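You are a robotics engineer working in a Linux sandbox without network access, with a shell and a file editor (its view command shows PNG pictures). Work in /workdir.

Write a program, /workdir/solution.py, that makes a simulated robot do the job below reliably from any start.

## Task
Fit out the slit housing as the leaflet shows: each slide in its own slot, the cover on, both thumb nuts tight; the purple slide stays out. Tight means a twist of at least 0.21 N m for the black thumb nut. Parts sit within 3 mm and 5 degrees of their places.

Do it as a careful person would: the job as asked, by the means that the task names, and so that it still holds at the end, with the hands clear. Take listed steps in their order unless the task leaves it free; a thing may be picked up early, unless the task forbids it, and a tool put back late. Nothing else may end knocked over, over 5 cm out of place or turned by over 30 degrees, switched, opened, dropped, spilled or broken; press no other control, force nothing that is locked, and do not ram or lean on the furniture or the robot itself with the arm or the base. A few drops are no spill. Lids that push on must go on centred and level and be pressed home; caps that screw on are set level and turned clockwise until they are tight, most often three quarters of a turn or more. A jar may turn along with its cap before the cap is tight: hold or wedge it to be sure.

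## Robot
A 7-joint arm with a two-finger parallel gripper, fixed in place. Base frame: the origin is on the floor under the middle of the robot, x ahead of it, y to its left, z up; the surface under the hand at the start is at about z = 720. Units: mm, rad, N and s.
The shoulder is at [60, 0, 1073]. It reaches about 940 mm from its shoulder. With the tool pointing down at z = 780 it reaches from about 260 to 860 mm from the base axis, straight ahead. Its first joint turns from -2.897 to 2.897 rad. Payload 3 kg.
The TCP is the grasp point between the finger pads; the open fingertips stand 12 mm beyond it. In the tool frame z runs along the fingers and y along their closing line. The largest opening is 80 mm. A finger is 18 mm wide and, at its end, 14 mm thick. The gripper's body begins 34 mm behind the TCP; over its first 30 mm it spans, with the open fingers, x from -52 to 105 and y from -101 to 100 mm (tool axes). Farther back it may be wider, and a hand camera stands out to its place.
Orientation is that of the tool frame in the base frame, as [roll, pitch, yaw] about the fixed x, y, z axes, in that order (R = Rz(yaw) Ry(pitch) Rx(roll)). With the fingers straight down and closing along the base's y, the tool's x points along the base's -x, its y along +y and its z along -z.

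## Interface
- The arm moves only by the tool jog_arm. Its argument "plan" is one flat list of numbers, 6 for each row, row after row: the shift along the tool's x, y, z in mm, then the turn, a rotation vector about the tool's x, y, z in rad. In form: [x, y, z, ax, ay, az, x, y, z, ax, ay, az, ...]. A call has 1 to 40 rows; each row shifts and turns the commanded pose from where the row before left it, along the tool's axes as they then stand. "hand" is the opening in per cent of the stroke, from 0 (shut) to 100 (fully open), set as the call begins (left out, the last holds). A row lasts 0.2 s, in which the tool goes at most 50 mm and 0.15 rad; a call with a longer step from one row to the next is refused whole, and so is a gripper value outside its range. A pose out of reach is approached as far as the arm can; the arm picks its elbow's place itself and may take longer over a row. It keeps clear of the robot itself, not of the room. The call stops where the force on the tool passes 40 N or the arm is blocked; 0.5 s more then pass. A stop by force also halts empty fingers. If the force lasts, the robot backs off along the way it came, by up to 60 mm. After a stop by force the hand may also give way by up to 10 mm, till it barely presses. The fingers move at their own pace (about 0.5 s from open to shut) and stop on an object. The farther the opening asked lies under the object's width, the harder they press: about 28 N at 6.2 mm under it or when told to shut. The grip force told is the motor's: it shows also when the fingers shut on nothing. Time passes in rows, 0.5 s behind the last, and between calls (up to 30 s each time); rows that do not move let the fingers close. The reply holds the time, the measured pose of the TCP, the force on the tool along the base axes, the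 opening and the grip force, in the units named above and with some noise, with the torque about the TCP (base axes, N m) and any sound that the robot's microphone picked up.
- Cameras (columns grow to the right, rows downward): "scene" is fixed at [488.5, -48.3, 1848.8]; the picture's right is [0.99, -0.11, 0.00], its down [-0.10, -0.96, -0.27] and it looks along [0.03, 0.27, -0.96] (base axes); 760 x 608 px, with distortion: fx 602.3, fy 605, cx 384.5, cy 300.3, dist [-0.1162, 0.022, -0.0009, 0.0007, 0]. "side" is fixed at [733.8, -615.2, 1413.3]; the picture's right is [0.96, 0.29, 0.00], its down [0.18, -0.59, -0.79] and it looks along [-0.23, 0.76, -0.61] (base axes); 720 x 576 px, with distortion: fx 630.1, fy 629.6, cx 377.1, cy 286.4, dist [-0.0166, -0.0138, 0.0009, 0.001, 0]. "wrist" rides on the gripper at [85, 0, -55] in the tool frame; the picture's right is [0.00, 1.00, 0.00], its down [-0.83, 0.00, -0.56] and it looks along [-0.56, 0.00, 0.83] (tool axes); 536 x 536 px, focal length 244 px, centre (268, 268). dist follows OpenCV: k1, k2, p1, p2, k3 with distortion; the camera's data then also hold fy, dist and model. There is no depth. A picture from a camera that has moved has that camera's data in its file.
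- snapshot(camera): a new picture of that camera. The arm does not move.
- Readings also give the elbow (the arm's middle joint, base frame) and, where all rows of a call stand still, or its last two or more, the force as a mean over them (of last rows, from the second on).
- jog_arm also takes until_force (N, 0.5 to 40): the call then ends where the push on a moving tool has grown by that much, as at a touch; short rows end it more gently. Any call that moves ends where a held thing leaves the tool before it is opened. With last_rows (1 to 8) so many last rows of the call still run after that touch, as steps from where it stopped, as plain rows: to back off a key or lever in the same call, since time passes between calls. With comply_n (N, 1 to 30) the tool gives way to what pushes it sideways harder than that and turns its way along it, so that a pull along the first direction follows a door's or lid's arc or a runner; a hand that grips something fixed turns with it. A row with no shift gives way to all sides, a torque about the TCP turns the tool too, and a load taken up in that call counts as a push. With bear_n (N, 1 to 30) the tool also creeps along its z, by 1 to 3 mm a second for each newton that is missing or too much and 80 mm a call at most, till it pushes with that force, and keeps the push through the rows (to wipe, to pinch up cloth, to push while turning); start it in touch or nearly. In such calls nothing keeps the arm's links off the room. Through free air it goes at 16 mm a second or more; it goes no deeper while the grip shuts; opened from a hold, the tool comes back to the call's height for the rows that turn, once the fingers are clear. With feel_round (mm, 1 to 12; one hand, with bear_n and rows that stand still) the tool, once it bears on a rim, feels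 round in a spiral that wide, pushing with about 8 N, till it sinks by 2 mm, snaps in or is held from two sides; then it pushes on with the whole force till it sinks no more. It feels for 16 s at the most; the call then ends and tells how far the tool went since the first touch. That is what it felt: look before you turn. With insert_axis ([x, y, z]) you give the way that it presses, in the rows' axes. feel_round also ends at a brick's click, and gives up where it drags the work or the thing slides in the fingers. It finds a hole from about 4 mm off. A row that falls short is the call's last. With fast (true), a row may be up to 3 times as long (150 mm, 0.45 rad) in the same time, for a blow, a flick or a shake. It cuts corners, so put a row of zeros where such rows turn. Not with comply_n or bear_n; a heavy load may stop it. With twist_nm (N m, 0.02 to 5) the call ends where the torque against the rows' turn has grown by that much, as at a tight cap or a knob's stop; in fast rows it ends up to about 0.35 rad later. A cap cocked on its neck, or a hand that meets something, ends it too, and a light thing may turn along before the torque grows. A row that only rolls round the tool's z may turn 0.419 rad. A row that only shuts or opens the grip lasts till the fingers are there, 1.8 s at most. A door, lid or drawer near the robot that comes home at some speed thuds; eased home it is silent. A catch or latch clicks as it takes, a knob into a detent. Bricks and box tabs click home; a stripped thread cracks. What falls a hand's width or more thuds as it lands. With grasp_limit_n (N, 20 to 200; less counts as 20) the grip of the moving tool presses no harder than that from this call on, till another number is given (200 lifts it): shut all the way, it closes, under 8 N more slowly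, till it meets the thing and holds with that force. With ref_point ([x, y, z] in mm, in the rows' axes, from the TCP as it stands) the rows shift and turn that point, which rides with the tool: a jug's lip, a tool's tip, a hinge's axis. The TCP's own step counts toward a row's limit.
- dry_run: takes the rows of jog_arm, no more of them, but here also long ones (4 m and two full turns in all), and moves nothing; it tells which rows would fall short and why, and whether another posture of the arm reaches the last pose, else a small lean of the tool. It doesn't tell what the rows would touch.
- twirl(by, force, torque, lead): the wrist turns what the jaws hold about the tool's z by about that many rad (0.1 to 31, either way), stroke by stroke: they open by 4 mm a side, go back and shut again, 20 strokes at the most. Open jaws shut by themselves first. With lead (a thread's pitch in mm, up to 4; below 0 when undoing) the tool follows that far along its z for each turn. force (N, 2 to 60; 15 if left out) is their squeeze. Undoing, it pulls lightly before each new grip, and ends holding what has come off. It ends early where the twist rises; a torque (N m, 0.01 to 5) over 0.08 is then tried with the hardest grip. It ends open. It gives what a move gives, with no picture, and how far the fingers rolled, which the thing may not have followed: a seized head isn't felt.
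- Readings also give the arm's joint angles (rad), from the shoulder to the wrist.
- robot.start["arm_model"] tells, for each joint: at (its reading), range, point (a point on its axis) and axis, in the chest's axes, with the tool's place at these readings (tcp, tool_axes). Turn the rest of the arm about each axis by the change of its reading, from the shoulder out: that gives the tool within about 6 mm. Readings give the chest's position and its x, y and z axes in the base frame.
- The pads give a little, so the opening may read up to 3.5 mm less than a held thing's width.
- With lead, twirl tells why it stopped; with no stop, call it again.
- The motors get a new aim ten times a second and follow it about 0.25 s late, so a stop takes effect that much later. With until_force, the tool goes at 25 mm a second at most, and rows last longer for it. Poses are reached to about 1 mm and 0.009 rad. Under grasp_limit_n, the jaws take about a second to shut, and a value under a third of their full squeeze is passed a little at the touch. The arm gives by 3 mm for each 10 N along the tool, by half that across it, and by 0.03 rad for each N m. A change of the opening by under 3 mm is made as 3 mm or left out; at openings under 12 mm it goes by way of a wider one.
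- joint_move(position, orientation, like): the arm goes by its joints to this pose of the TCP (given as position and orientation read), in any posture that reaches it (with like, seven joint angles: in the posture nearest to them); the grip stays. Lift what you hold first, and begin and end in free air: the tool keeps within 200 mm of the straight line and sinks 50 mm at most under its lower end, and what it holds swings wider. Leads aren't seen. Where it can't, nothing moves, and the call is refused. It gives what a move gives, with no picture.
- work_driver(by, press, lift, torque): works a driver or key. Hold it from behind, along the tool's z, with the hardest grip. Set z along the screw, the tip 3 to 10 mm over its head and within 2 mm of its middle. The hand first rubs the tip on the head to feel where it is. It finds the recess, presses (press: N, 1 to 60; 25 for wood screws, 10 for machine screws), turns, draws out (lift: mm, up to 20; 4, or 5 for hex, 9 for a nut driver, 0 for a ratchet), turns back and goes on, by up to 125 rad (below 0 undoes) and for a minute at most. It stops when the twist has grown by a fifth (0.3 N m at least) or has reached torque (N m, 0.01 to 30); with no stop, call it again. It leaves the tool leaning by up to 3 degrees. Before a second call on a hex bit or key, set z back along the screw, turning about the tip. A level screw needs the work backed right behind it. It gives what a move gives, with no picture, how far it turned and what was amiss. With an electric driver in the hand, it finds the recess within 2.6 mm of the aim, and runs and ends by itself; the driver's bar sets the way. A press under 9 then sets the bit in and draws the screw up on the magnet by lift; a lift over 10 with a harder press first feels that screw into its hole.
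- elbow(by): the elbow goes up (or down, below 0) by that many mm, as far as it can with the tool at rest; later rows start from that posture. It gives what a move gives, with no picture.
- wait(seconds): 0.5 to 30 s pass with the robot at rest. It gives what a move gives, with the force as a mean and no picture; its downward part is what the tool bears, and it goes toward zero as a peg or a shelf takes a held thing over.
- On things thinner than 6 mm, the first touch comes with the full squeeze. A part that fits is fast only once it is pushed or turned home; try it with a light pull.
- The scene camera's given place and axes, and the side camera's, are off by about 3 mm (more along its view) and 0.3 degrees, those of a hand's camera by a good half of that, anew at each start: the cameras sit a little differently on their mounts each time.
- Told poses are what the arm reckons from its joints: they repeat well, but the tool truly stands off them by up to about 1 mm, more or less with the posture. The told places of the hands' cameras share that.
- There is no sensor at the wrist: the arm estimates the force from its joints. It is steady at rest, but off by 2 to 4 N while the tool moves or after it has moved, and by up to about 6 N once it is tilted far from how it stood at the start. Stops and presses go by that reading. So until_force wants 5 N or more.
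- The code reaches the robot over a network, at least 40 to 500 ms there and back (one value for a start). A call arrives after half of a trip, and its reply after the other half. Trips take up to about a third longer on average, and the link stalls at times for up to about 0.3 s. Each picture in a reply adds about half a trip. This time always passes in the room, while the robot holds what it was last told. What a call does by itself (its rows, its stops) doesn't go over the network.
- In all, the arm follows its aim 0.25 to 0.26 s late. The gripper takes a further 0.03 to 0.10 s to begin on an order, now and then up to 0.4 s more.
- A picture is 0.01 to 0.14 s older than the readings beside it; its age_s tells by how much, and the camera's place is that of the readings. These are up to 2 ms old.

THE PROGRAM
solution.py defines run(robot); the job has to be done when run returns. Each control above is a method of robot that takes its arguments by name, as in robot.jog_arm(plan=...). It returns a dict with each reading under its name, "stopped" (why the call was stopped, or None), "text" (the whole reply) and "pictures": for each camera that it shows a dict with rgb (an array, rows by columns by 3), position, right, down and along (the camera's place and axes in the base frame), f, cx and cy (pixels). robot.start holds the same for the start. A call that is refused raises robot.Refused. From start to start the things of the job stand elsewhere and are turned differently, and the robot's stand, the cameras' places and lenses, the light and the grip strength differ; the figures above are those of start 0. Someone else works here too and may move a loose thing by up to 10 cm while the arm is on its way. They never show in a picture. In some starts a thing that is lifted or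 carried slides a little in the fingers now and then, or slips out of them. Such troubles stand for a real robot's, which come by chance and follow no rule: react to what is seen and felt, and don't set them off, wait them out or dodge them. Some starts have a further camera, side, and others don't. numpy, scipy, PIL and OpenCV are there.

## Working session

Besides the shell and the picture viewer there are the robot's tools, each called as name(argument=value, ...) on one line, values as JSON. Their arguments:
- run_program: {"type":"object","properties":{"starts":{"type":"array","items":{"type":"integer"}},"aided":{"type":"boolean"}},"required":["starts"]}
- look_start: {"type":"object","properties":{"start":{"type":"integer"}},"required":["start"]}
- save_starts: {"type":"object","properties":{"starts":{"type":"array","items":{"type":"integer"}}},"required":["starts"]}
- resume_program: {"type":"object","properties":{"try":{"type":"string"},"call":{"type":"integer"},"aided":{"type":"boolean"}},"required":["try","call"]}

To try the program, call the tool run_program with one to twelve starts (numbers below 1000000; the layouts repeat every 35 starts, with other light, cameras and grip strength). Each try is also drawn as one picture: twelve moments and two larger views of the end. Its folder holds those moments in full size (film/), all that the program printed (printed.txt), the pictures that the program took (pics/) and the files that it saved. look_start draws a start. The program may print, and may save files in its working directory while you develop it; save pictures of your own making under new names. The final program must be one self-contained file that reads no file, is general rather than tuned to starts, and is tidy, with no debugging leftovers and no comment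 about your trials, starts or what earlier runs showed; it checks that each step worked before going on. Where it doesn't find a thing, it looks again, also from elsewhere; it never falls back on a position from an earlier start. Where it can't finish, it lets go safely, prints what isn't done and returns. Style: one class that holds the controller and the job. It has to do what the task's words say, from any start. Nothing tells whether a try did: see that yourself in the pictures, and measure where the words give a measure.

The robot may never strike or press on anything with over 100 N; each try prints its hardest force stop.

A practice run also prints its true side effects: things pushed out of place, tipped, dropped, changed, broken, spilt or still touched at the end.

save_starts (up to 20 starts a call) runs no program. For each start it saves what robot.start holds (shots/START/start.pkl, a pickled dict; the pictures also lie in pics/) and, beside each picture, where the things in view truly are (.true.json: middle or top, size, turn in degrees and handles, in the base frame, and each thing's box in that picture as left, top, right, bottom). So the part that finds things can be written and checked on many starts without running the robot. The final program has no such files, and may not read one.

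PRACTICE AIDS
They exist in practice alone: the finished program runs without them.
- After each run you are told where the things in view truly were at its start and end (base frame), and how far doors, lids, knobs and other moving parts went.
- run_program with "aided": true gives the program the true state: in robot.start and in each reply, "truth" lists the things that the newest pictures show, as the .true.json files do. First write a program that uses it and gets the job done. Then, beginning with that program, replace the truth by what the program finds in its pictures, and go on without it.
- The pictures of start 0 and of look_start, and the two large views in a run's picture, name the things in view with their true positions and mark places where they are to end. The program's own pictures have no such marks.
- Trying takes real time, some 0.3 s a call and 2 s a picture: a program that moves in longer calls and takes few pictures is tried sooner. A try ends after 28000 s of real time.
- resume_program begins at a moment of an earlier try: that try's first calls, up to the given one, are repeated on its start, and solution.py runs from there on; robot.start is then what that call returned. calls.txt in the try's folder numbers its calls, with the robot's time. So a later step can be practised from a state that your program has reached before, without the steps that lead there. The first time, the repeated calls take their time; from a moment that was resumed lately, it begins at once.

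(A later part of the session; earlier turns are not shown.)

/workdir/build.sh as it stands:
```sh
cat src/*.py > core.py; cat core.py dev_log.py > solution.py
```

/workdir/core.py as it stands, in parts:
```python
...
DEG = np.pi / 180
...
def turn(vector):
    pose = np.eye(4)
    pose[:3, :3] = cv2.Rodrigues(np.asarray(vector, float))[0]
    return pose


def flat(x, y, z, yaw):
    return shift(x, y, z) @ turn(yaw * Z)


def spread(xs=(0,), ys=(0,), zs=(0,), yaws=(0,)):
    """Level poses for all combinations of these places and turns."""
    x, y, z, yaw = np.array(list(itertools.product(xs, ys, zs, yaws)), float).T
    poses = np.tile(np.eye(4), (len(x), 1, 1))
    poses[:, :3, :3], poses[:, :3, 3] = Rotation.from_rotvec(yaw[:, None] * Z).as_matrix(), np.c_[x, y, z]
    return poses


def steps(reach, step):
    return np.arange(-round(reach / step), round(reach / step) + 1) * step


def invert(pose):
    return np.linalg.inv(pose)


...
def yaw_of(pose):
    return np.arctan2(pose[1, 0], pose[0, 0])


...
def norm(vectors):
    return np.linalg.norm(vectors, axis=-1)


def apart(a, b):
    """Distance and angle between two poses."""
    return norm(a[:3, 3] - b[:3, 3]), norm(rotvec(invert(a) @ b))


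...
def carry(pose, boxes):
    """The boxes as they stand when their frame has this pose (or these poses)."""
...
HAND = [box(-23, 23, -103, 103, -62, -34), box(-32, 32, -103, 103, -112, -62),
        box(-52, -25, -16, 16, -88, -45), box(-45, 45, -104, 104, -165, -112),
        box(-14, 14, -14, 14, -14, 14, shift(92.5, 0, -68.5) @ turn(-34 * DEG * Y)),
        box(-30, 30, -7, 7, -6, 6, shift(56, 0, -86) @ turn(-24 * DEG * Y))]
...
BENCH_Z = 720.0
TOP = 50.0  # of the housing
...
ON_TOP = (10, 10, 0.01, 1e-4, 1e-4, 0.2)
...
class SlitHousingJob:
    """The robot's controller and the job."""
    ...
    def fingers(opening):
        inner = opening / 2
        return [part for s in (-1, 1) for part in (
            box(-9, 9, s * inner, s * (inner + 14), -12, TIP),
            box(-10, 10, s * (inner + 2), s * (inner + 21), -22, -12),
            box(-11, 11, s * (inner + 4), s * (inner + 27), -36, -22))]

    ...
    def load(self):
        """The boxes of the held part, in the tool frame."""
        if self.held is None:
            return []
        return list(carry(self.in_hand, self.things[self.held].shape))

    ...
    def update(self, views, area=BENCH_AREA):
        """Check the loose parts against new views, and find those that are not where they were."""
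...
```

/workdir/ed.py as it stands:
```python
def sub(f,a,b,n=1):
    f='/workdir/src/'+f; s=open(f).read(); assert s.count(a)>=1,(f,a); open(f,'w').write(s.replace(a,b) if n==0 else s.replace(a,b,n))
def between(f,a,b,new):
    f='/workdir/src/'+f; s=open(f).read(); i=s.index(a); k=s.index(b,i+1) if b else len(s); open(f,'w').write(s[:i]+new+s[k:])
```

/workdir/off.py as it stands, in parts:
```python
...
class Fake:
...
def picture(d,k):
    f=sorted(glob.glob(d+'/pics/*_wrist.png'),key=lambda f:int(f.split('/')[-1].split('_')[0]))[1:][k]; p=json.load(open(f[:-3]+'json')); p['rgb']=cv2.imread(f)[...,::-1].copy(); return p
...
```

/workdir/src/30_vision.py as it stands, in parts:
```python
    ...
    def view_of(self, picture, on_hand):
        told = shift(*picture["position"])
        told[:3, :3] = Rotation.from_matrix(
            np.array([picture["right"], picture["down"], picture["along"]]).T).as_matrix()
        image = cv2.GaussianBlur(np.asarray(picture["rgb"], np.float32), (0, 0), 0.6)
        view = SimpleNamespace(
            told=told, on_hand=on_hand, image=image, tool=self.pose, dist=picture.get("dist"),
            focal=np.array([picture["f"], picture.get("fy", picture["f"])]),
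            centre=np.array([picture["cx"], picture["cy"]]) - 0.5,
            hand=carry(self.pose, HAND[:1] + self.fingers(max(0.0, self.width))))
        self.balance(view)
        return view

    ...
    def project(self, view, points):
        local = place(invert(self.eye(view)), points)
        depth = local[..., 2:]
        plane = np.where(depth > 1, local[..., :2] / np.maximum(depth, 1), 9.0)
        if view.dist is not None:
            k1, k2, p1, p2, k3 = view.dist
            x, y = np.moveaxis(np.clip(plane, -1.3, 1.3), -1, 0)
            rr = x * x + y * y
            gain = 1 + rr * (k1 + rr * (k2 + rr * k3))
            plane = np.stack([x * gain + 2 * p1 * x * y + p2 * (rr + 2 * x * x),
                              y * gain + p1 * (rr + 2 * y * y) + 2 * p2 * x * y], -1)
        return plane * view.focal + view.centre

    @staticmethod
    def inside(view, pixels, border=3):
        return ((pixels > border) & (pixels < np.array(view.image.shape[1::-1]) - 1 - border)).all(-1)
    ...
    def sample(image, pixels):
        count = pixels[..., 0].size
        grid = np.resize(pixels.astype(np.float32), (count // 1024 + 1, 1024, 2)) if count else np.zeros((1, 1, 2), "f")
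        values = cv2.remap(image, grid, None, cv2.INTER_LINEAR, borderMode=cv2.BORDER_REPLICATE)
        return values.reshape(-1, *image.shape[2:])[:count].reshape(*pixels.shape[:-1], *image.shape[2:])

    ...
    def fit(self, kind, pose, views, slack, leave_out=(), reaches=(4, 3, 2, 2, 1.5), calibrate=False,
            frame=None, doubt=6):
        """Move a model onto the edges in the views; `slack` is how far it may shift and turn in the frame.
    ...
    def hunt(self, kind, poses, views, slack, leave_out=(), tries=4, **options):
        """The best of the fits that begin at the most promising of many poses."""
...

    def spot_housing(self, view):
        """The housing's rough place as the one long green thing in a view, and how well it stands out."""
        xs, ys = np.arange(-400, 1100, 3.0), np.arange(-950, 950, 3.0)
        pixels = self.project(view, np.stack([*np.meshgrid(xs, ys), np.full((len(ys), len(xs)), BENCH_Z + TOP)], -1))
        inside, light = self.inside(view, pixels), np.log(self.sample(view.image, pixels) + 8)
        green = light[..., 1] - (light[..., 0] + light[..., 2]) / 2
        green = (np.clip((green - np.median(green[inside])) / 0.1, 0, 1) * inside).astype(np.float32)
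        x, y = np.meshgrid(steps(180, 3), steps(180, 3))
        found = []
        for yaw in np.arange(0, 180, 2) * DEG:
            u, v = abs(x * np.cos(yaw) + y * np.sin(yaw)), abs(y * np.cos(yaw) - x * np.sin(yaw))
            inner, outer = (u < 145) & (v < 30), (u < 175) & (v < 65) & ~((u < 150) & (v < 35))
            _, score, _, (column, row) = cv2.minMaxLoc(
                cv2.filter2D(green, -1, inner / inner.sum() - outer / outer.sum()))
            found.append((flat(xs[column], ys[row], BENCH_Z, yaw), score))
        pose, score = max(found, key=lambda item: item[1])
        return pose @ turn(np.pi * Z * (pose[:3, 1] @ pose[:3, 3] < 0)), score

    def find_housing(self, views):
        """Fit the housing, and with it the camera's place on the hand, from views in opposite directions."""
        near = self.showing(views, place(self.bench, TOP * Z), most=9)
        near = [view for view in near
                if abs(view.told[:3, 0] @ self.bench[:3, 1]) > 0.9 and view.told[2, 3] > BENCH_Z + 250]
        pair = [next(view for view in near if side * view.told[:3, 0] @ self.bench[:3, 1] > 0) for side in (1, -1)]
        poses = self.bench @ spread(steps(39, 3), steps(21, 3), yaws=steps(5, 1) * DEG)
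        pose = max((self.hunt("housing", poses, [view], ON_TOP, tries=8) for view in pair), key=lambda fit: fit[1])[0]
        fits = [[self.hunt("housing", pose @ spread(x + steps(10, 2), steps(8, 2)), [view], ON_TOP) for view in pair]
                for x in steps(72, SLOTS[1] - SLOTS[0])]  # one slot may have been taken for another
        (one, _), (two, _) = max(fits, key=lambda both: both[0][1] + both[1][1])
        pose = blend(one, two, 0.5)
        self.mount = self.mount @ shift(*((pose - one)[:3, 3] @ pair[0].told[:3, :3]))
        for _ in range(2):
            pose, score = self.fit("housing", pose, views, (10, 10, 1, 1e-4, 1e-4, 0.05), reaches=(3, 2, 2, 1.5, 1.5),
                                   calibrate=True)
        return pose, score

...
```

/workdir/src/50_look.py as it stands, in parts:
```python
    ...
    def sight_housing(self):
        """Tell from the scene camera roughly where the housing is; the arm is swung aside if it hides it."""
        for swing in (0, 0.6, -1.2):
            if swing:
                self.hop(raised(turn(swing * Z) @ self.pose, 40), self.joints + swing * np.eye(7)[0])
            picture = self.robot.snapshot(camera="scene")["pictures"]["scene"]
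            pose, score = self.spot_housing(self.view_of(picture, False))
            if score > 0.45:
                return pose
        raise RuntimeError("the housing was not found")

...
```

```bash
cd /workdir && export OMP_NUM_THREADS=1 OPENBLAS_NUM_THREADS=1 && cp -r src src_067 && cat > e.py <<'EOF'
from ed import *
sub('30_vision.py','''        image = cv2.GaussianBlur(np.asarray(picture["rgb"], np.float32), (0, 0), 0.6)
        view = SimpleNamespace(
            told=told, on_hand=on_hand, image=image, tool=self.pose, dist=picture.get("dist"),
            focal=np.array([picture["f"], picture.get("fy", picture["f"])]),
            centre=np.array([picture["cx"], picture["cy"]]) - 0.5,
            hand=carry(self.pose, HAND[:1] + self.fingers(max(0.0, self.width))))
''','''        image = cv2.GaussianBlur(np.asarray(picture["rgb"], np.float32), (0, 0), 0.6)
        focal = np.array([picture["f"], picture.get("fy", picture["f"])])
        centre = np.array([picture["cx"], picture["cy"]]) - 0.5
        if picture.get("dist") is not None:
            image = cv2.undistort(image, np.r_[np.c_[np.diag(focal), centre], [Z]], np.array(picture["dist"], float))
        view = SimpleNamespace(told=told, on_hand=on_hand, image=image, tool=self.pose, focal=focal, centre=centre,
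                               hand=carry(self.pose, HAND[:1] + self.fingers(max(0.0, self.width))))
''')
between('30_vision.py','''        plane = np.where(depth > 1''','''    @staticmethod
    def inside''','''        return np.where(depth > 1, local[..., :2] / np.maximum(depth, 1), 9.0) * view.focal + view.centre

''')
between('30_vision.py','''    def spot_housing''','''    def find_housing''','''    def green_bars(self, view):
        """Poses of the green things of about the housing's size that stand out in a view."""
        xs, ys = np.arange(-400, 1100, 3.0), np.arange(-950, 950, 3.0)
        points = np.stack([*np.meshgrid(xs, ys), np.full((len(ys), len(xs)), BENCH_Z)], -1)
        pixels = self.project(view, points + TOP * Z)
        inside, light = self.inside(view, pixels), np.log(self.sample(view.image, pixels) + 8)
        green = light[..., 1] - (light[..., 0] + light[..., 2]) / 2
        green = (np.clip((green - np.median(green[inside])) / 0.1, 0, 1) * inside).astype(np.float32)
        (x, y), yaws, scores = np.meshgrid(steps(180, 3), steps(180, 3)), np.arange(0, 180, 2) * DEG, []
        for yaw in yaws:
            u, v = abs(x * np.cos(yaw) + y * np.sin(yaw)), abs(y * np.cos(yaw) - x * np.sin(yaw))
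            inner, outer = (u < 145) & (v < 30), (u < 175) & (v < 65) & ~((u < 150) & (v < 35))
            scores.append(cv2.filter2D(green, -1, inner / inner.sum() - outer / outer.sum()))
        points, yaws, scores = points.reshape(-1, 3), yaws[np.argmax(scores, 0).ravel()], np.max(scores, 0).ravel()
        poses = []
        while len(poses) < 8 and scores.max() > 0.4:
            pose = flat(*points[scores.argmax()], yaws[scores.argmax()])
            poses.append(pose @ turn(np.pi * Z * (pose[:3, 1] @ pose[:3, 3] < 0)))
            scores[norm(points - pose[:3, 3]) < 140] = 0
        return poses

''')
EOF
python3 e.py && sh build.sh && cat > t50.py <<'EOF'
from off import *
import sys,time
def scene(f):
    p=json.load(open(f[:-3]+'json')); p['rgb']=cv2.imread(f)[...,::-1].copy(); return p
F={int(f.split('start')[1].split('/')[0]):f for f in sorted(glob.glob('runs/*/pics/000_scene.png')) if len(glob.glob(f[:-13]+'00[1-9]*'))}
F.update({int(f.split('/')[1]):f for f in glob.glob('shots/*/pics/000_scene.png')})
for n in sorted(F)[int(sys.argv[1])::2]:
    if n<int(sys.argv[2]): continue
    j=SlitHousingJob(Fake(n%35)); v=j.view_of(scene(F[n]),False); H=pickle.load(open(f'v/bench{n%35}.pkl','rb')); o=[]; t=time.time()
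    for p in j.green_bars(v):
        q,s=j.hunt('housing',p@spread(steps(39,3),steps(15,3),yaws=steps(4,1)*DEG),[v],ON_TOP)
        d=(invert(H)@q)[:2,3]; o.append((round(float(s),2),int(apart(p,H)[0]),int(d[0]),int(d[1])))
    print(n,o,round(time.time()-t,1),flush=True)
EOF
(python3 t50.py 0 0 > /tmp/a0 &  python3 t50.py 1 0 > /tmp/a1; wait); cat /tmp/a0 /tmp/a1 | sort -n | tr -d ' ' | tr '\n' ' '
```

```text
0[(0.92,3,0,5),(0.34,684,-52,681),(0.34,594,-167,579),(0.26,399,-46,397),(0.38,142,-139,5),(0.27,405,62,397)]1.5 1[(0.9,2,0,0),(0.06,396,-106,380),(0.03,446,51,447),(0.36,143,-114,0)]1.4 2[(0.89,1,0,-2),(0.31,688,57,685),(0.29,502,-173,473)]1.2 3[(0.85,3,0,1),(0.35,143,-164,4),(0.31,691,64,686),(0.31,597,-163,584),(0.31,692,-48,686),(0.31,601,178,571)]1.3 4[(0.92,13,0,0),(0.03,571,31,569),(0.32,496,159,472),(0.3,363,-56,357),(0.04,504,-84,513)]1.4 5[(0.88,6,0,0),(0.24,390,-52,386),(0.38,142,-162,0),(0.24,398,57,387)]1.3 6[(0.88,4,0,3),(0.34,578,-164,559),(0.25,447,-50,443),(0.25,452,59,444),(0.4,143,-138,2)]1.4 7[(0.9,69,0,-71),(0.03,551,192,514),(0.3,141,-93,-46),(0.31,536,-69,529)]1.2 8[(0.89,2,0,0),(0.36,142,-120,0),(0.23,345,-52,331)]1.2 9[(0.9,5,0,0),(0.33,576,-167,550),(0.33,581,174,552),(0.31,671,-53,668),(0.24,439,-51,435),(0.43,139,-97,0),(0.24,444,55,435),(0.31,675,59,668)]1.4 10[(0.84,7,0,0),(0.07,556,-106,572),(0.05,505,46,499),(0.32,496,-177,493),(0.45,143,-119,0)]1.5 11[(0.82,7,0,-1),(0.34,143,-162,-1)]1.3 12[(0.9,5,0,-4),(0.31,503,-176,480)]1.1 13[(0.91,4,0,0),(0.08,403,60,391),(0.07,454,-56,459),(0.38,142,-162,0)]1.2 14[(0.9,5,0,4),(0.31,500,-175,473),(0.05,626,-67,632),(0.26,361,53,357),(0.35,144,-164,6),(0.27,367,-60,358),(0.31,492,168,472),(0.37,137,96,4)]1.6 15[(0.84,4,0,0),(0.11,409,-52,391),(0.3,392,103,390),(0.4,142,-115,0)]1.4 16[(0.82,3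,0,0),(0.04,556,-92,562),(0.35,143,-115,0),(0.39,136,96,0),(0.31,367,-63,359)]1.3 17[(0.91,2,0,0),(0.11,381,-51,374),(0.1,344,40,339),(0.39,140,-162,0)]1.3 18[(0.72,3,0,2),(0.05,473,-60,473),(0.06,490,57,498)]1.3 19[(0.86,14,0,-8),(0.24,425,-49,423),(0.33,559,172,538),(0.04,579,-52,596),(0.24,428,57,422),(0.37,143,-161,-9),(0.13,629,101,639)]1.5 20[(0.9,8,0,4),(0.04,445,-62,454),(0.05,481,98,498),(0.38,142,-112,4)]1.4 21[(0.89,12,0,-5),(0.32,555,-166,539),(0.24,423,57,419),(0.27,650,-50,653),(0.39,144,-161,-5),(0.34,558,172,531)]1.5 22[(0.92,6,0,3),(0.3,523,-186,455),(0.42,143,-116,3),(0.32,514,158,488),(0.31,381,-71,373)]1.3 23[(0.87,4,0,-3),(0.29,672,-50,672),(0.3,584,-165,557),(0.28,355,60,350),(0.37,141,-118,-3),(0.3,496,175,464)]1.3 24[(0.88,2,0,7),(0.33,446,-57,449),(0.36,142,-164,5),(0.1,504,-180,447)]1.4 25[(0.86,1,0,0),(0.39,139,-162,0),(0.31,687,-44,683),(0.31,592,-159,567)]1.3 26[(0.89,3,0,1),(0.37,140,-121,0),(0.03,608,30,600),(0.04,487,129,476),(0.32,598,-167,586)]1.4 27[(0.91,1,0,0),(0.03,527,-88,537),(0.28,361,51,357),(0.03,604,59,620),(0.29,368,-60,357)]1.4 28[(0.9,3,0,0),(0.07,541,-59,552),(0.32,483,-174,470),(0.25,384,54,380),(0.07,526,105,530),(0.4,142,-115,0),(0.42,137,96,0)]1.6 29[(0.87,1,0,0),(0.31,683,63,680),(0.3,502,-161,473)]1.4 30[(0.77,4,0,-5),(0.09,386,59,396),(0.08,446,-58,421),(0.37,142,-161,-5)]1.3 31[(0.82,13,0,-7),(0.33,566,-164,540),(0.33,568,171,530),(0.23,437,-50,434),(0.33,646,-49,644),(0.33,146,-146,-7),(0.23,437,56,433)]1.4 32[(0.89,3,0,0),(0.06,639,90,657),(0.03,561,-86,570),(0.39,143,-114,0)]1.4 33[(0.84,6,0,-3),(0.27,346,39,343),(0.39,144,-114,-3),(0.3,493,-182,459),(0.28,357,-68,344),(0.31,481,154,458),(0.35,135,95,-3)]1.5 34[(0.91,8,0,-8),(0.41,139,-163,-10),(0.31,681,-43,677),(0.3,588,-158,562)]1.3 35[(0.91,6,-5,-5),(0.3,684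,-48,680),(0.43,145,-104,-5),(0.29,593,-163,566)]1.3 36[(0.85,8,0,-2),(0.32,574,-166,555),(0.32,572,173,542),(0.26,438,-65,434),(0.32,660,-51,658),(0.32,663,58,658),(0.26,440,52,434),(0.39,143,-161,-2)]1.6 37[(0.87,5,0,0),(0.07,499,-60,508),(0.07,496,94,502),(0.29,426,-176,421),(0.37,141,-115,0)]1.4 38[(0.91,5,9,3),(0.05,503,63,508),(0.05,463,-49,476),(0.39,134,-106,4),(0.45,145,105,3),(0.33,457,180,428)]1.3 39[(0.86,7,3,8),(0.08,484,51,491),(0.09,450,-55,444),(0.4,139,99,9)]1.3 40[(0.91,5,-2,1),(0.34,370,-60,364),(0.37,371,50,364),(0.39,145,-141,0),(0.19,417,-179,365)]1.3 41[(0.89,6,-1,0),(0.34,579,-167,559),(0.26,449,-67,446),(0.26,453,57,446),(0.44,144,-121,0)]1.5 42[(0.86,70,8,-64),(0.34,510,-66,512),(0.23,367,135,342),(0.24,375,10,373),(0.42,137,-109,-43),(0.34,603,63,597)]1.3 43[(0.92,10,-1,-9),(0.29,355,-52,348),(0.29,359,48,348),(0.34,145,-165,-6)]1.2 44[(0.86,9,11,-4),(0.13,391,-52,371),(0.07,421,62,392),(0.37,130,-104,-5),(0.42,149,107,-4)]1.4 45[(0.88,10,0,-1),(0.08,573,-108,584),(0.07,528,100,526),(0.32,511,-177,513),(0.39,145,-144,-2)]1.5 46[(0.91,7,-4,0),(0.27,356,42,356),(0.38,148,-119,0),(0.45,133,90,0)]1.2 47[(0.55,81,39,0),(0.03,501,108,496),(0.3,500,-187,465),(0.28,352,36,351)]1.2 48[(0.91,9,-4,-7),(0.04,501,49,511),(0.04,469,-65,482),(0.39,150,-118,-6)]1.3 49[(0.88,19,-16,3),(0.08,528,-106,512),(0.34,161,-131,3),(0.33,375,-70,367),(0.06,607,9,601),(0.34,503,150,487),(0.44,121,79,3)]1.5 50[(0.91,4,5,-2),(0.23,382,64,374),(0.29,501,-163,476),(0.23,373,-48,367),(0.4,140,-157,-2)]1.3 51[(0.91,5,-2,-4),(0.33,496,-167,476),(0.34,143,-164,-6),(0.06,602,-52,608),(0.29,356,-52,351)]1.3 52[(0.87,8,4,5),(0.04,616,46,604),(0.06,555,-91,561),(0.41,139,-112,4),(0.33,522,160,494),(0.44,141,101,6),(0.32,384,-72,377)]1.5 53[(0.9,6,-6,2),(0.34,683,48,680),(0.33,503,-176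,472),(0.31,362,-61,358),(0.34,497,163,473),(0.31,365,39,358),(0.33,147,-147,3)]1.5 54[(0.9,0,0,1),(0.38,140,-163,0),(0.29,360,-45,357),(0.3,490,-160,472),(0.31,502,179,431)]1.3 55[(0.87,11,-3,-5),(0.34,564,-167,547),(0.23,436,-53,432),(0.39,145,-142,-5),(0.23,440,55,431)]1.2 56[(0.9,5,1,-2),(0.31,490,-175,462),(0.23,370,52,365),(0.03,514,-64,532),(0.42,138,97,-2)]1.4 57[(0.89,7,4,-4),(0.24,356,-39,352),(0.35,137,-115,-6),(0.3,493,-154,467),(0.3,503,184,468)]1.4 58[(0.91,7,-2,-2),(0.32,668,-51,664),(0.38,148,-141,-2),(0.24,371,-51,368),(0.31,525,173,499),(0.32,580,-166,561),(0.24,389,58,376)]1.3 59[(0.9,6,0,-9),(0.39,140,-98,-9),(0.13,335,-59,296)]1.2 60[(0.89,8,-4,3),(0.31,672,-56,667),(0.31,577,-171,565),(0.23,425,-56,421),(0.36,148,-119,2),(0.23,436,45,426)]1.3 61[(0.9,8,-2,2),(0.06,415,53,402),(0.06,506,-73,512),(0.42,146,-122,2)]1.4 62[(0.91,5,-1,0),(0.37,147,-164,0)]1.1 63[(0.9,5,5,1),(0.06,438,58,448),(0.05,428,-52,425),(0.36,135,-109,2)]1.2 64[(0.8,7,0,-6),(0.33,683,59,679),(0.33,498,-167,468),(0.33,592,175,565),(0.33,361,61,355)]1.4 65[(0.92,2,0,1),(0.23,396,63,390),(0.3,530,-163,505),(0.38,144,-138,2),(0.24,398,-48,390)]1.4 66[(0.8,8,-5,4),(0.31,688,55,684),(0.34,149,-168,6),(0.3,594,-169,568),(0.31,687,-54,684),(0.3,601,170,582),(0.29,368,56,363)]1.3 67[(0.87,10,7,-4),(0.3,664,-48,661),(0.31,568,-163,558),(0.24,410,-49,407),(0.31,569,178,521),(0.24,417,63,406),(0.31,668,64,660),(0.39,137,-155,-4)]1.4 68[(0.91,6,7,3),(0.04,552,-71,564),(0.35,134,-107,2),(0.3,366,-53,362)]1.4 69[(0.86,4,0,-1),(0.32,677,-65,674),(0.31,592,-179,559),(0.34,146,-114,-2),(0.43,135,94,0),(0.3,362,-64,354),(0.32,493,158,470)]1.5 70[(0.9,10,-7,1),(0.33,584,-176,567),(0.24,457,-60,453),(0.34,666,-62,662),(0.24,459,50,453),(0.4,151,-126,0),(0.34,592,164,549)]1.3 71[(0.9,4,2,1),(0.03,488,-55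,493),(0.04,433,112,411),(0.37,138,-119,1)]1.2 72[(0.85,10,-7,-2),(0.05,549,50,558),(0.24,408,-59,404),(0.35,147,-169,-3)]1.4 73[(0.93,3,0,1),(0.43,140,-120,1),(0.31,697,-50,694),(0.31,517,180,489),(0.31,510,-165,489),(0.31,374,65,368)]1.4 74[(0.83,5,2,0),(0.25,460,92,453),(0.24,464,-52,452),(0.28,484,217,453),(0.41,138,98,0)]1.2 75[(0.91,11,3,8),(0.36,139,-110,8),(0.31,388,-58,376)]1.2 76[(0.82,12,0,-4),(0.33,570,-168,543),(0.25,432,-54,429),(0.25,437,58,429)]1.4 77[(0.91,61,6,-64),(0.04,545,-5,550),(0.06,547,212,491),(0.3,140,-152,-35),(0.43,163,101,-79),(0.3,413,-109,402)]1.5 78[(0.91,4,-2,0),(0.29,354,-46,357),(0.29,361,58,357),(0.39,145,-122,0)]1.2 79[(0.89,1,5,0),(0.33,677,-45,675),(0.33,588,-160,560),(0.31,356,-35,354),(0.4,139,-132,2),(0.33,682,58,675),(0.33,499,177,428)]1.4 80[(0.88,1,1,-3),(0.04,455,-46,461),(0.05,422,109,389),(0.41,141,-118,-2)]1.4 81[(0.76,8,-1,0)]1.2 82[(0.87,11,-8,-1),(0.09,404,-112,372),(0.05,432,40,439),(0.38,152,-171,-2)]1.3 83[(0.9,8,-8,6),(0.31,582,-170,518),(0.24,451,-73,446),(0.24,454,57,446),(0.45,148,-147,6),(0.27,674,-14,676)]1.3 84[(0.9,5,-3,0),(0.06,408,85,378),(0.03,448,-54,448),(0.35,144,-165,0)]1.5 85[(0.89,2,4,2),(0.39,140,-158,5),(0.31,497,-157,473),(0.29,361,-42,359),(0.3,371,68,359)]1.4 86[(0.85,11,-4,-6),(0.04,608,-51,616),(0.27,347,-51,344),(0.32,149,-124,-8),(0.31,488,-165,460),(0.27,354,58,343)]1.3 87[(0.9,9,-6,0),(0.11,395,-73,370),(0.05,420,37,426),(0.35,149,-121,0),(0.42,130,89,0)]1.3 88[(0.74,15,-11,5),(0.31,524,-189,485),(0.31,699,43,697),(0.34,154,-155,6),(0.07,676,-133,668),(0.33,126,84,5)]1.5 89[(0.77,3,-3,0),(0.35,142,-165,0),(0.31,510,179,479),(0.31,369,-51,365)]1.4 92[(0.89,5,5,-2),(0.39,137,-113,-3),(0.33,490,-153,467),(0.31,353,-37,352),(0.32,503,184,468)]1.3 93[(0.86,4,1,10),(0.24,452,52,446),(0.22,466,-59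,437),(0.37,141,-161,8),(0.25,489,195,457)]1.3 94[(0.88,11,-6,-3),(0.32,572,-168,550),(0.26,438,-53,435),(0.37,149,-168,-4)]1.4 95[(0.91,7,6,6),(0.32,679,-41,678),(0.4,135,-110,7),(0.24,404,-41,401),(0.31,587,-156,563),(0.05,630,99,654),(0.24,420,71,407)]1.5 96[(0.91,10,1,7),(0.07,608,-115,632),(0.06,467,90,446),(0.39,142,-137,6),(0.33,513,-166,456),(0.32,378,-50,374)]1.3 97[(0.87,10,-1,-2),(0.07,522,-52,533),(0.09,516,95,515),(0.34,145,-116,-2)]1.2 98[(0.91,5,2,-2),(0.24,381,-45,378),(0.32,530,178,500),(0.38,142,-136,-3),(0.24,393,64,382),(0.31,512,-160,489)]1.5 99[(0.77,6,1,7),(0.04,514,51,525),(0.05,479,-63,482),(0.33,139,-164,9),(0.33,452,165,450)]1.5 100[(0.88,2,2,0),(0.43,142,-116,0),(0.3,570,-158,568)]1.2 101[(0.9,7,-4,-1),(0.34,680,-50,676),(0.39,147,-124,-2),(0.33,589,-165,574),(0.32,683,49,676),(0.34,591,173,561),(0.31,359,-50,355)]1.4 102[(0.86,2,0,-1),(0.04,630,-47,637),(0.04,591,114,592),(0.33,143,-163,0),(0.24,374,-44,370),(0.31,510,-159,486),(0.3,510,182,485)]1.5 103[(0.88,0,3,-3),(0.33,383,-54,363),(0.32,389,53,363),(0.38,142,-158,-2)]1.3 104[(0.92,7,-7,5),(0.49,144,-104,5),(0.31,690,-49,686),(0.31,598,-163,571),(0.29,368,57,362)]1.3 105[(0.9,4,-3,5),(0.05,608,-56,612),(0.24,446,-56,441),(0.24,450,56,440),(0.38,144,-166,5),(0.32,553,-171,557),(0.32,577,171,554)]1.4 106[(0.8,8,3,2),(0.32,693,46,691),(0.31,513,-180,480),(0.32,600,162,590),(0.31,373,-64,366)]1.5 107[(0.88,9,-4,4),(0.03,522,69,526),(0.04,614,-93,632),(0.31,510,-177,480)]1.5 108[(0.9,7,-1,-6),(0.44,343,53,355),(0.23,341,-57,322),(0.37,145,-163,-6)]1.2 109[(0.85,3,5,3),(0.3,453,51,459),(0.31,463,-51,459),(0.3,158,-157,2),(0.41,141,101,4)]1.3 110[(0.8,2,2,3),(0.34,139,-160,1),(0.33,482,-172,478),(0.33,477,169,479)]1.4 111[(0.81,10,-5,0),(0.13,394,-105,365),(0.08,420,51,393),(0.33,152,-168,2)]1.4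 112[(0.85,63,5,-64),(0.06,341,135,312),(0.05,418,13,425),(0.36,136,-107,-46)]1.5 113[(0.89,7,-4,-2),(0.3,356,-65,359),(0.3,358,45,360),(0.35,148,-167,-3)]1.4 114[(0.9,1,1,1),(0.31,684,-47,681),(0.4,141,-162,0),(0.31,592,-161,579),(0.29,365,65,359)]1.3 115[(0.88,8,2,-3),(0.31,565,-162,557),(0.23,443,-48,441),(0.31,652,-36,655),(0.24,449,61,440),(0.39,141,-159,-2)]1.4 116[(0.88,8,-8,1),(0.39,148,-171,1)]1.4 139[(0.81,4,-1,3),(0.05,506,53,503),(0.05,477,-57,486),(0.32,447,168,444),(0.32,142,-116,4),(0.32,138,96,3)]1.5 174[(0.88,4,-4,-2),(0.39,144,-166,-1),(0.32,676,-45,673),(0.32,587,-160,558)]1.3 209[(0.92,6,-7,-2),(0.05,512,-60,515),(0.04,473,48,487),(0.41,148,-169,-2),(0.32,453,-178,448)]1.3 244[(0.92,4,3,-6),(0.39,139,-118,-6),(0.31,594,-163,580),(0.02,537,124,514),(0.03,617,-29,638),(0.37,142,100,-6),(0.3,364,-49,359)]1.3 
```

```bash
cd /workdir && export OMP_NUM_THREADS=1 OPENBLAS_NUM_THREADS=1 && cat > e.py <<'EOF'
from ed import *
sub('30_vision.py','while len(poses) < 8 and scores.max() > 0.4:','while len(poses) < 12 and scores.max() > 0.2:')
sub('50_look.py','''            picture = self.robot.snapshot(camera="scene")["pictures"]["scene"]
            pose, score = self.spot_housing(self.view_of(picture, False))
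            if score > 0.45:
                return pose
''','''            view = self.view_of(self.robot.snapshot(camera="scene")["pictures"]["scene"], False)
            pose, score = self.spot_housing(view)
            if score > 0.58:
                return pose
''')
sub('30_vision.py','''    def find_housing''','''    def spot_housing(self, view):
        """Tell the housing from other green things by its slots."""
        near = spread(steps(90, 3), steps(15, 3), yaws=steps(4, 1) * DEG)
        fits = [self.hunt("housing", pose @ near, [view], ON_TOP, tries=6) for pose in self.green_bars(view)]
        return max(fits, key=lambda fit: fit[1], default=(None, 0.0))

    def find_housing''')
EOF
python3 e.py && sh build.sh && cat > t50.py <<'EOF'
from off import *
import sys,time
def scene(f):
    p=json.load(open(f[:-3]+'json')); p['rgb']=cv2.imread(f)[...,::-1].copy(); return p
F={int(f.split('start')[1].split('/')[0]):f for f in sorted(glob.glob('runs/*/pics/000_scene.png')) if len(glob.glob(f[:-13]+'00[1-9]*'))}
F.update({int(f.split('/')[1]):f for f in glob.glob('shots/*/pics/000_scene.png')})
for n in sorted(F)[int(sys.argv[1])::2]:
    if n<int(sys.argv[2]): continue
    j=SlitHousingJob(Fake(n%35)); v=j.view_of(scene(F[n]),False); H=pickle.load(open(f'v/bench{n%35}.pkl','rb')); t=time.time()
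    q,s=j.spot_housing(v); d=(invert(H)@q)[:2,3]
    print(n,f'{s:.2f}',int(d[0]),int(d[1]),int(yaw_of(invert(H)@q)/DEG),round(time.time()-t,1),flush=True)
EOF
(python3 t50.py 0 0 > /tmp/a0 &  python3 t50.py 1 0 > /tmp/a1; wait); cat /tmp/a0 /tmp/a1 | wc -l;  cat /tmp/a0 /tmp/a1 | sort -n | awk '$2<0.8 || $3*$3+$4*$4>144'; python3 -c "
import cv2,glob,numpy as np
a=[cv2.imread(sorted(glob.glob(f'runs/*_start{n}/pics/000_scene.png'))[0]) for n in (47,18)]
a[1]=cv2.resize(a[1],a[0].shape[1::-1])
cv2.imwrite('v/a.png',np.hstack(a))"
```

```text
119
7 0.90 0 -71 -8 1.9
18 0.72 0 2 0 1.7
30 0.77 0 -5 0 1.7
42 0.86 8 -64 -8 1.8
47 0.72 -8 0 0 1.7
49 0.88 -16 3 0 1.8
77 0.91 6 -64 -8 1.9
81 0.76 -1 0 0 1.4
88 0.74 -11 5 0 1.8
89 0.77 -3 0 0 1.8
99 0.77 1 7 0 1.7
112 0.85 5 -64 -9 1.8Traceback (most recent call last):
  File "<string>", line 3, in <module>
    a=[cv2.imread(sorted(glob.glob(f'runs/*_start{n}/pics/000_scene.png'))[0]) for n in (47,18)]
                  ~~~~~~~~~~~~~~~~~~~~~~~~~~~~~~~~~~~~~~~~~~~~~~~~~~~~~~~~^^^
IndexError: list index out of range
```

View /workdir/v/a.png

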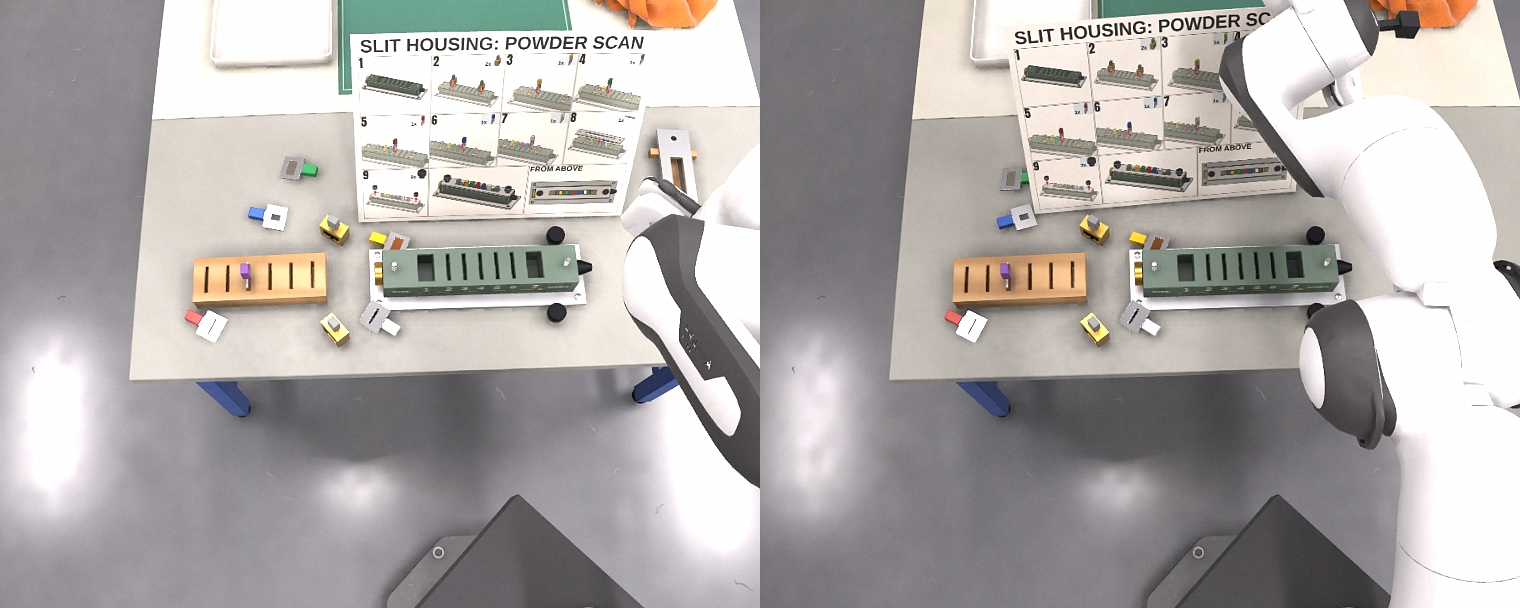

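save_starts(starts=[1000,1001,1002,1003,1004,1005,1006,1007,1008,1009,1010,1011,1012,1013,1014,1015,1016,1017,1018,1019])

```text
shots/1000: start.pkl, pics/000_scene.true.json, pics/000_wrist.true.json, pics/000_side.true.json
shots/1001: start.pkl, pics/000_scene.true.json, pics/000_wrist.true.json, pics/000_side.true.json
shots/1002: start.pkl, pics/000_scene.true.json, pics/000_wrist.true.json, pics/000_side.true.json
shots/1003: start.pkl, pics/000_scene.true.json, pics/000_wrist.true.json, pics/000_side.true.json
shots/1004: start.pkl, pics/000_scene.true.json, pics/000_wrist.true.json, pics/000_side.true.json
shots/1005: start.pkl, pics/000_scene.true.json, pics/000_wrist.true.json, pics/000_side.true.json
shots/1006: start.pkl, pics/000_scene.true.json, pics/000_wrist.true.json, pics/000_side.true.json
shots/1007: start.pkl, pics/000_scene.true.json, pics/000_wrist.true.json, pics/000_side.true.json
shots/1008: start.pkl, pics/000_scene.true.json, pics/000_wrist.true.json, pics/000_side.true.json
shots/1009: start.pkl, pics/000_scene.true.json, pics/000_wrist.true.json, pics/000_side.true.json
shots/1010: start.pkl, pics/000_scene.true.json, pics/000_wrist.true.json, pics/000_side.true.json
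shots/1011: start.pkl, pics/000_scene.true.json, pics/000_wrist.true.json, pics/000_side.true.json
shots/1012: start.pkl, pics/000_scene.true.json, pics/000_wrist.true.json, pics/000_side.true.json
shots/1013: start.pkl, pics/000_scene.true.json, pics/000_wrist.true.json, pics/000_side.true.json
shots/1014: start.pkl, pics/000_scene.true.json, pics/000_wrist.true.json, pics/000_side.true.json
shots/1015: start.pkl, pics/000_scene.true.json, pics/000_wrist.true.json, pics/000_side.true.json
shots/1016: start.pkl, pics/000_scene.true.json, pics/000_wrist.true.json, pics/000_side.true.json
shots/1017: start.pkl, pics/000_scene.true.json, pics/000_wrist.true.json, pics/000_side.true.json
shots/1018: start.pkl, pics/000_scene.true.json, pics/000_wrist.true.json, pics/000_side.true.json
shots/1019: start.pkl, pics/000_scene.true.json, pics/000_wrist.true.json, pics/000_side.true.json
```

```bash
cd /workdir && cat runs/067_start108/printed.txt; ls runs/067_start108/film; awk '{print $4}' runs/067_start108/calls.txt | uniq -c | awk '{n+=$1; printf "%s%s@%d ", substr($2,1,3), $1, n}' | cut -c1-4000
```

```text
Setback: the red slipped out of the fingers.
Setback: the red slipped out of the fingers.
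Setback: the white slipped out of the fingers.
Setback: the hand was caught on its way up.
The slit housing is fitted out.
00_0s.png
01_29s.png
02_96s.png
03_144s.png
04_205s.png
05_320s.png
06_448s.png
07_684s.png
08_799s.png
09_989s.png
10_1262s.png
11_1445s.png
sna1@1 joi2@3 sna1@4 joi2@6 sna1@7 joi2@9 sna1@10 joi2@12 sna1@13 joi2@15 sna1@16 joi4@20 sna1@21 joi2@23 sna1@24 joi2@26 sna1@27 joi2@29 sna1@30 joi2@32 sna1@33 jog1@34 joi4@38 sna1@39 jog12@51 sna1@52 joi3@55 sna1@56 jog5@61 sna1@62 jog2@64 joi2@66 jog1@67 sna1@68 joi2@70 sna1@71 jog1@72 joi4@76 sna1@77 jog8@85 sna1@86 joi6@92 sna1@93 jog5@98 sna1@99 jog2@101 joi2@103 jog1@104 sna1@105 joi2@107 sna1@108 jog1@109 joi3@112 sna1@113 jog8@121 sna1@122 joi7@129 sna1@130 jog4@134 joi2@136 sna1@137 jog8@145 sna1@146 joi6@152 sna1@153 jog5@158 sna1@159 jog2@161 joi2@163 jog1@164 sna1@165 joi2@167 sna1@168 jog1@169 joi4@173 sna1@174 jog12@186 sna1@187 joi5@192 sna1@193 jog2@195 sna1@196 jog2@198 joi5@203 jog1@204 sna1@205 joi2@207 sna1@208 jog1@209 joi3@212 sna1@213 jog8@221 joi3@224 jog1@225 sna1@226 joi2@228 sna1@229 joi2@231 sna1@232 jog1@233 joi7@240 sna1@241 jog5@246 sna1@247 joi7@254 sna1@255 jog4@259 joi5@264 sna1@265 jog9@274 joi2@276 jog1@277 sna1@278 joi3@281 sna1@282 joi2@284 sna1@285 jog1@286 joi5@291 sna1@292 jog8@300 sna1@301 joi3@304 sna1@305 jog5@310 sna1@311 jog2@313 joi5@318 jog1@319 sna1@320 joi2@322 sna1@323 jog1@324 joi6@330 sna1@331 jog9@340 sna1@341 joi2@343 sna1@344 jog5@349 joi7@356 sna1@357 jog8@365 sna1@366 joi6@372 sna1@373 jog6@379 sna1@380 jog2@382 joi5@387 jog1@388 sna1@389 joi2@391 sna1@392 jog1@393 joi5@398 sna1@399 jog12@411 joi6@417 jog1@418 sna1@419 joi2@421 sna1@422 joi2@424 sna1@425 jog1@426 joi3@429 sna1@430 jog11@441 sna1@442 joi6@448 sna1@449 jog5@454 sna1@455 jog2@457 joi5@462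 jog1@463 sna1@464 joi2@466 sna1@467 jog1@468 joi2@470 sna1@471 jog8@479 sna1@480 joi5@485 sna1@486 jog6@492 sna1@493 jog7@500 sna1@501 jog6@507 sna1@508 jog2@510 joi3@513 jog1@514 sna1@515 joi2@517 sna1@518 jog1@519 joi2@521 sna1@522 jog19@541 sna1@542 joi2@544 sna1@545 jog4@549 sna1@550 jog2@552 joi2@554 jog1@555 sna1@556 joi2@558 sna1@559 jog1@560 joi2@562 sna1@563 jog4@567 twi1@568 jog2@570 twi1@571 jog2@573 twi1@574 jog12@586 twi1@587 jog21@608 joi2@610 jog1@611 sna1@612 joi2@614 sna1@615 jog1@616 joi7@623 sna1@624 jog10@634 sna1@635 joi6@641 sna1@642 jog7@649 sna1@650 jog2@652 joi2@654 jog1@655 sna1@656 joi2@658 sna1@659 jog1@660 joi2@662 sna1@663 jog4@667 twi1@668 jog5@673 twi1@674 jog4@678 twi1@679 jog4@683 twi1@684 jog9@693 twi1@694 jog20@714 joi4@718 jog1@719 sna1@720 joi2@722 sna1@723 joi2@725 sna1@726 
```

```bash
cd /workdir && sed -n 399,413p runs/067_start108/calls.txt | tr '\n' ';'; cat > solution.py <<'EOF'
def run(robot):
    s = robot.start
    print({k: s[k] for k in ('position', 'orientation', 'ft_force', 'wrist_torque', 'width', 'stopped')})
    robot.snapshot(camera='wrist'); robot.snapshot(camera='scene')
EOF
export OMP_NUM_THREADS=1 OPENBLAS_NUM_THREADS=1; (python3 t50.py 0 1000 > /tmp/a0 &  python3 t50.py 1 1000 > /tmp/a1; wait); cat /tmp/a0 /tmp/a1 | wc -l;  cat /tmp/a0 /tmp/a1 | sort -n | awk '$2<0.8 || $3*$3+$4*$4>144'
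```

```text
399 627.0 s snapshot;400 627.9 s jog_arm;401 631.0 s jog_arm;402 631.8 s jog_arm;403 632.6 s jog_arm;404 633.4 s jog_arm;405 635.6 s jog_arm;406 637.0 s jog_arm;407 638.4 s jog_arm;408 639.4 s jog_arm;409 640.8 s jog_arm;410 641.2 s jog_arm;411 643.3 s jog_arm;412 644.8 s joint_move;413 646.4 s joint_move;20
1009 0.79 10 5 0 1.8
1013 0.92 20 2 0 1.7
```

resume_program(try="067_start108", call=410)

```text
start 108: the program ran to its end; ended at 642 s after 2 calls; force stops 0; side effects: none; picture: runs/069_start108/film.png
truly, at the start (base frame, mm): yellow attenuator slide middle [352.0, 240.0, 725.0], turned 140.0 degrees; green nickel filter slide middle [151.0, 388.0, 725.0], turned -61.0 degrees; red divergence slit slide middle [265.0, 584.0, 725.0], turned 27.0 degrees; blue beam mask slide middle [310.0, 303.0, 727.0], turned 45.0 degrees; white scatter slit slide middle [239.0, 320.0, 725.0], turned -90.0 degrees; brass foil cassette middle [38.0, 527.0, 749.0], turned 54.0 degrees; brass foil cassette middle [359.0, 585.0, 749.0], turned -147.0 degrees; slotted cover middle [741.0, 107.0, 737.0], turned 56.0 degrees; black thumb nut middle [447.0, 169.0, 733.0], turned 111.0 degrees; black thumb nut middle [391.0, 194.0, 733.0], turned -48.0 degrees; purple pinhole slide middle [180.0, 520.0, 759.0], turned -45.0 degrees; slide block middle [191.0, 509.0, 736.0], turned -45.0 degrees
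truly, at the end (base frame, mm): yellow attenuator slide middle [373.0, 328.0, 766.0], turned 135.0 degrees; green nickel filter slide middle [390.0, 311.0, 766.0], turned 135.0 degrees; red divergence slit slide middle [407.0, 294.0, 766.0], turned 135.0 degrees; blue beam mask slide middle [424.0, 277.0, 766.0], turned 135.0 degrees; white scatter slit slide middle [240.0, 322.0, 725.0], turned -94.0 degrees; brass foil cassette middle [349.0, 350.0, 766.0], turned -45.0 degrees; brass foil cassette middle [464.0, 236.0, 766.0], turned -45.0 degrees; slotted cover middle [741.0, 107.0, 737.0], turned 56.0 degrees; black thumb nut middle [447.0, 169.0, 733.0], turned 111.0 degrees; black thumb nut middle [391.0, 194.0, 733.0], turned -48.0 degrees; slide block middle [191.0, 509.0, 736.0], turned -45.0 degrees; purple pinhole slide middle [180.0, 520.0, 759.0], turned -45.0 degrees; leaflet middle [560.0, 389.0, 853.0], turned -47.0 degrees
{'position': [244.8, 307.4, 769.3], 'orientation': [3.136, -0.656, 1.574], 'ft_force': [-1.2, -1.3, -0.3], 'wrist_torque': [0.27, -0.11, -0.13], 'width': 0.0, 'stopped': 'stopped in row 1: the held thing left the tool; the commanded pose is now the measured one'}
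```

resume_program(try="067_start108", call=411)

```text
start 108: the program ran to its end; ended at 644 s after 2 calls; force stops 0; side effects: none; picture: runs/070_start108/film.png
truly, at the start (base frame, mm): yellow attenuator slide middle [352.0, 240.0, 725.0], turned 140.0 degrees; green nickel filter slide middle [151.0, 388.0, 725.0], turned -61.0 degrees; red divergence slit slide middle [265.0, 584.0, 725.0], turned 27.0 degrees; blue beam mask slide middle [310.0, 303.0, 727.0], turned 45.0 degrees; white scatter slit slide middle [239.0, 320.0, 725.0], turned -90.0 degrees; brass foil cassette middle [38.0, 527.0, 749.0], turned 54.0 degrees; brass foil cassette middle [359.0, 585.0, 749.0], turned -147.0 degrees; slotted cover middle [741.0, 107.0, 737.0], turned 56.0 degrees; black thumb nut middle [447.0, 169.0, 733.0], turned 111.0 degrees; black thumb nut middle [391.0, 194.0, 733.0], turned -48.0 degrees; purple pinhole slide middle [180.0, 520.0, 759.0], turned -45.0 degrees; slide block middle [191.0, 509.0, 736.0], turned -45.0 degrees
truly, at the end (base frame, mm): yellow attenuator slide middle [373.0, 328.0, 766.0], turned 135.0 degrees; green nickel filter slide middle [390.0, 311.0, 766.0], turned 135.0 degrees; red divergence slit slide middle [407.0, 294.0, 766.0], turned 135.0 degrees; blue beam mask slide middle [424.0, 277.0, 766.0], turned 135.0 degrees; white scatter slit slide middle [240.0, 322.0, 725.0], turned -94.0 degrees; brass foil cassette middle [349.0, 350.0, 766.0], turned -45.0 degrees; brass foil cassette middle [464.0, 236.0, 766.0], turned -45.0 degrees; slotted cover middle [741.0, 107.0, 737.0], turned 56.0 degrees; black thumb nut middle [447.0, 169.0, 733.0], turned 111.0 degrees; black thumb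 nut middle [391.0, 194.0, 733.0], turned -48.0 degrees; slide block middle [191.0, 509.0, 736.0], turned -45.0 degrees; purple pinhole slide middle [180.0, 520.0, 759.0], turned -45.0 degrees; leaflet middle [560.0, 389.0, 853.0], turned -47.0 degrees
{'position': [244.7, 307.3, 807.1], 'orientation': [3.136, -0.656, 1.574], 'ft_force': [-0.6, -1.3, 1.0], 'wrist_torque': [0.09, 0.03, -0.09], 'width': 0.0, 'stopped': None}
```

```bash
cd /workdir && sed -n '486,510p;522,552p' runs/067_start108/calls.txt | awk '{printf "%s:%s%s ", $1,$2,substr($4,1,1)}'
```

```text
486:746.3s 487:747.6j 488:748.4j 489:749.2j 490:750.0j 491:753.5j 492:755.1j 493:755.2s 494:756.1j 495:757.1j 496:757.9j 497:758.7j 498:759.5j 499:762.7j 500:764.3j 501:764.4s 502:765.3j 503:766.3j 504:767.1j 505:767.9j 506:768.7j 507:773.8j 508:773.9s 509:775.4j 510:777.7j 522:793.4s 523:794.3j 524:797.4j 525:798.2j 526:799.0j 527:800.5j 528:802.8j 529:804.2j 530:805.6j 531:806.6j 532:808.0j 533:809.5j 534:811.3j 535:812.3j 536:813.7j 537:815.1j 538:816.1j 539:817.1j 540:818.1j 541:820.1j 542:820.2s 543:821.4j 544:823.3j 545:823.4s 546:825.6j 547:826.9j 548:829.2j 549:835.3j 550:835.4s 551:836.7j 552:838.1j 
```

```bash
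cd /workdir && sed -n '587,609p;642,655p;694,719p' runs/067_start108/calls.txt | awk '{printf "%s:%.1f%s ", $1,$2-p,substr($4,1,3); p=$2}'; python3 - <<'EOF'
import json,glob,numpy as np
F=sorted(glob.glob('/workdir/runs/067_start108/pics/*_wrist.json'),key=lambda f:int(f.split('/')[-1].split('_')[0]))[1:]
C=[l.split()[0] for l in open('/workdir/runs/067_start108/calls.txt') if 'snapshot' in l][1:]
for f,c in zip(F,C):
    if int(c)>425: d=json.load(open(f)); print(c,f[-14:-11],d['position'],end='; ')
EOF
```

```text
587:1078.5twi 588:0.8jog 589:0.8jog 590:0.8jog 591:0.8jog 592:1.8jog 593:1.4jog 594:1.1jog 595:1.4jog 596:0.8jog 597:0.8jog 598:0.8jog 599:0.8jog 600:1.4jog 601:4.4jog 602:1.4jog 603:0.9jog 604:0.8jog 605:1.4jog 606:4.4jog 607:1.2jog 608:1.5jog 609:1.3joi 642:46.7sna 643:1.5jog 644:0.9jog 645:0.8jog 646:0.8jog 647:1.2jog 648:2.4jog 649:10.0jog 650:0.1sna 651:1.5jog 652:1.5jog 653:1.2joi 654:0.9joi 655:1.4jog 694:215.2twi 695:0.9jog 696:0.8jog 697:0.8jog 698:0.8jog 699:1.6jog 700:1.4jog 701:3.0jog 702:1.4jog 703:1.2jog 704:0.8jog 705:0.8jog 706:0.8jog 707:1.4jog 708:4.4jog 709:1.9jog 710:5.4jog 711:1.4jog 712:4.4jog 713:1.8jog 714:1.5jog 715:1.7joi 716:1.5joi 717:1.6joi 718:1.5joi 719:1.4jog 430 476 [240.2, 337.7, 904.7]; 442 489 [270.1, 366.6, 904.9]; 449 496 [517.3, 182.5, 835.9]; 455 502 [517.4, 183.8, 784.0]; 464 511 [334.8, 202.2, 920.2]; 467 514 [384.9, 153.0, 919.8]; 471 519 [695.4, 35.2, 867.3]; 480 528 [693.2, 35.1, 866.4]; 486 534 [345.7, 352.6, 869.1]; 493 541 [346.2, 352.8, 867.7]; 501 550 [346.9, 352.0, 867.7]; 508 557 [345.8, 354.6, 837.2]; 515 564 [273.1, 265.1, 919.8]; 518 567 [379.4, 159.1, 920.0]; 522 571 [331.6, 134.8, 867.6]; 542 592 [393.9, 196.4, 897.4]; 545 595 [317.9, 297.8, 885.7]; 550 600 [315.9, 298.6, 859.3]; 556 607 [211.1, 326.2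, 920.4]; 559 610 [260.9, 277.3, 920.3]; 563 614 [316.8, 299.0, 927.7]; 612 667 [210.9, 326.8, 920.0]; 615 670 [261.0, 276.5, 920.3]; 624 679 [503.8, 226.2, 865.3]; 635 690 [554.6, 278.4, 886.1]; 642 698 [439.8, 145.7, 884.2]; 650 706 [436.6, 149.3, 856.5]; 656 712 [391.4, 146.6, 919.7]; 659 715 [441.6, 96.7, 920.1]; 663 719 [497.3, 118.9, 928.5]; 720 779 [391.8, 146.0, 920.2]; 723 782 [441.2, 96.4, 920.3]; 726 785 [322.5, 208.4, 1050.3]; 
```

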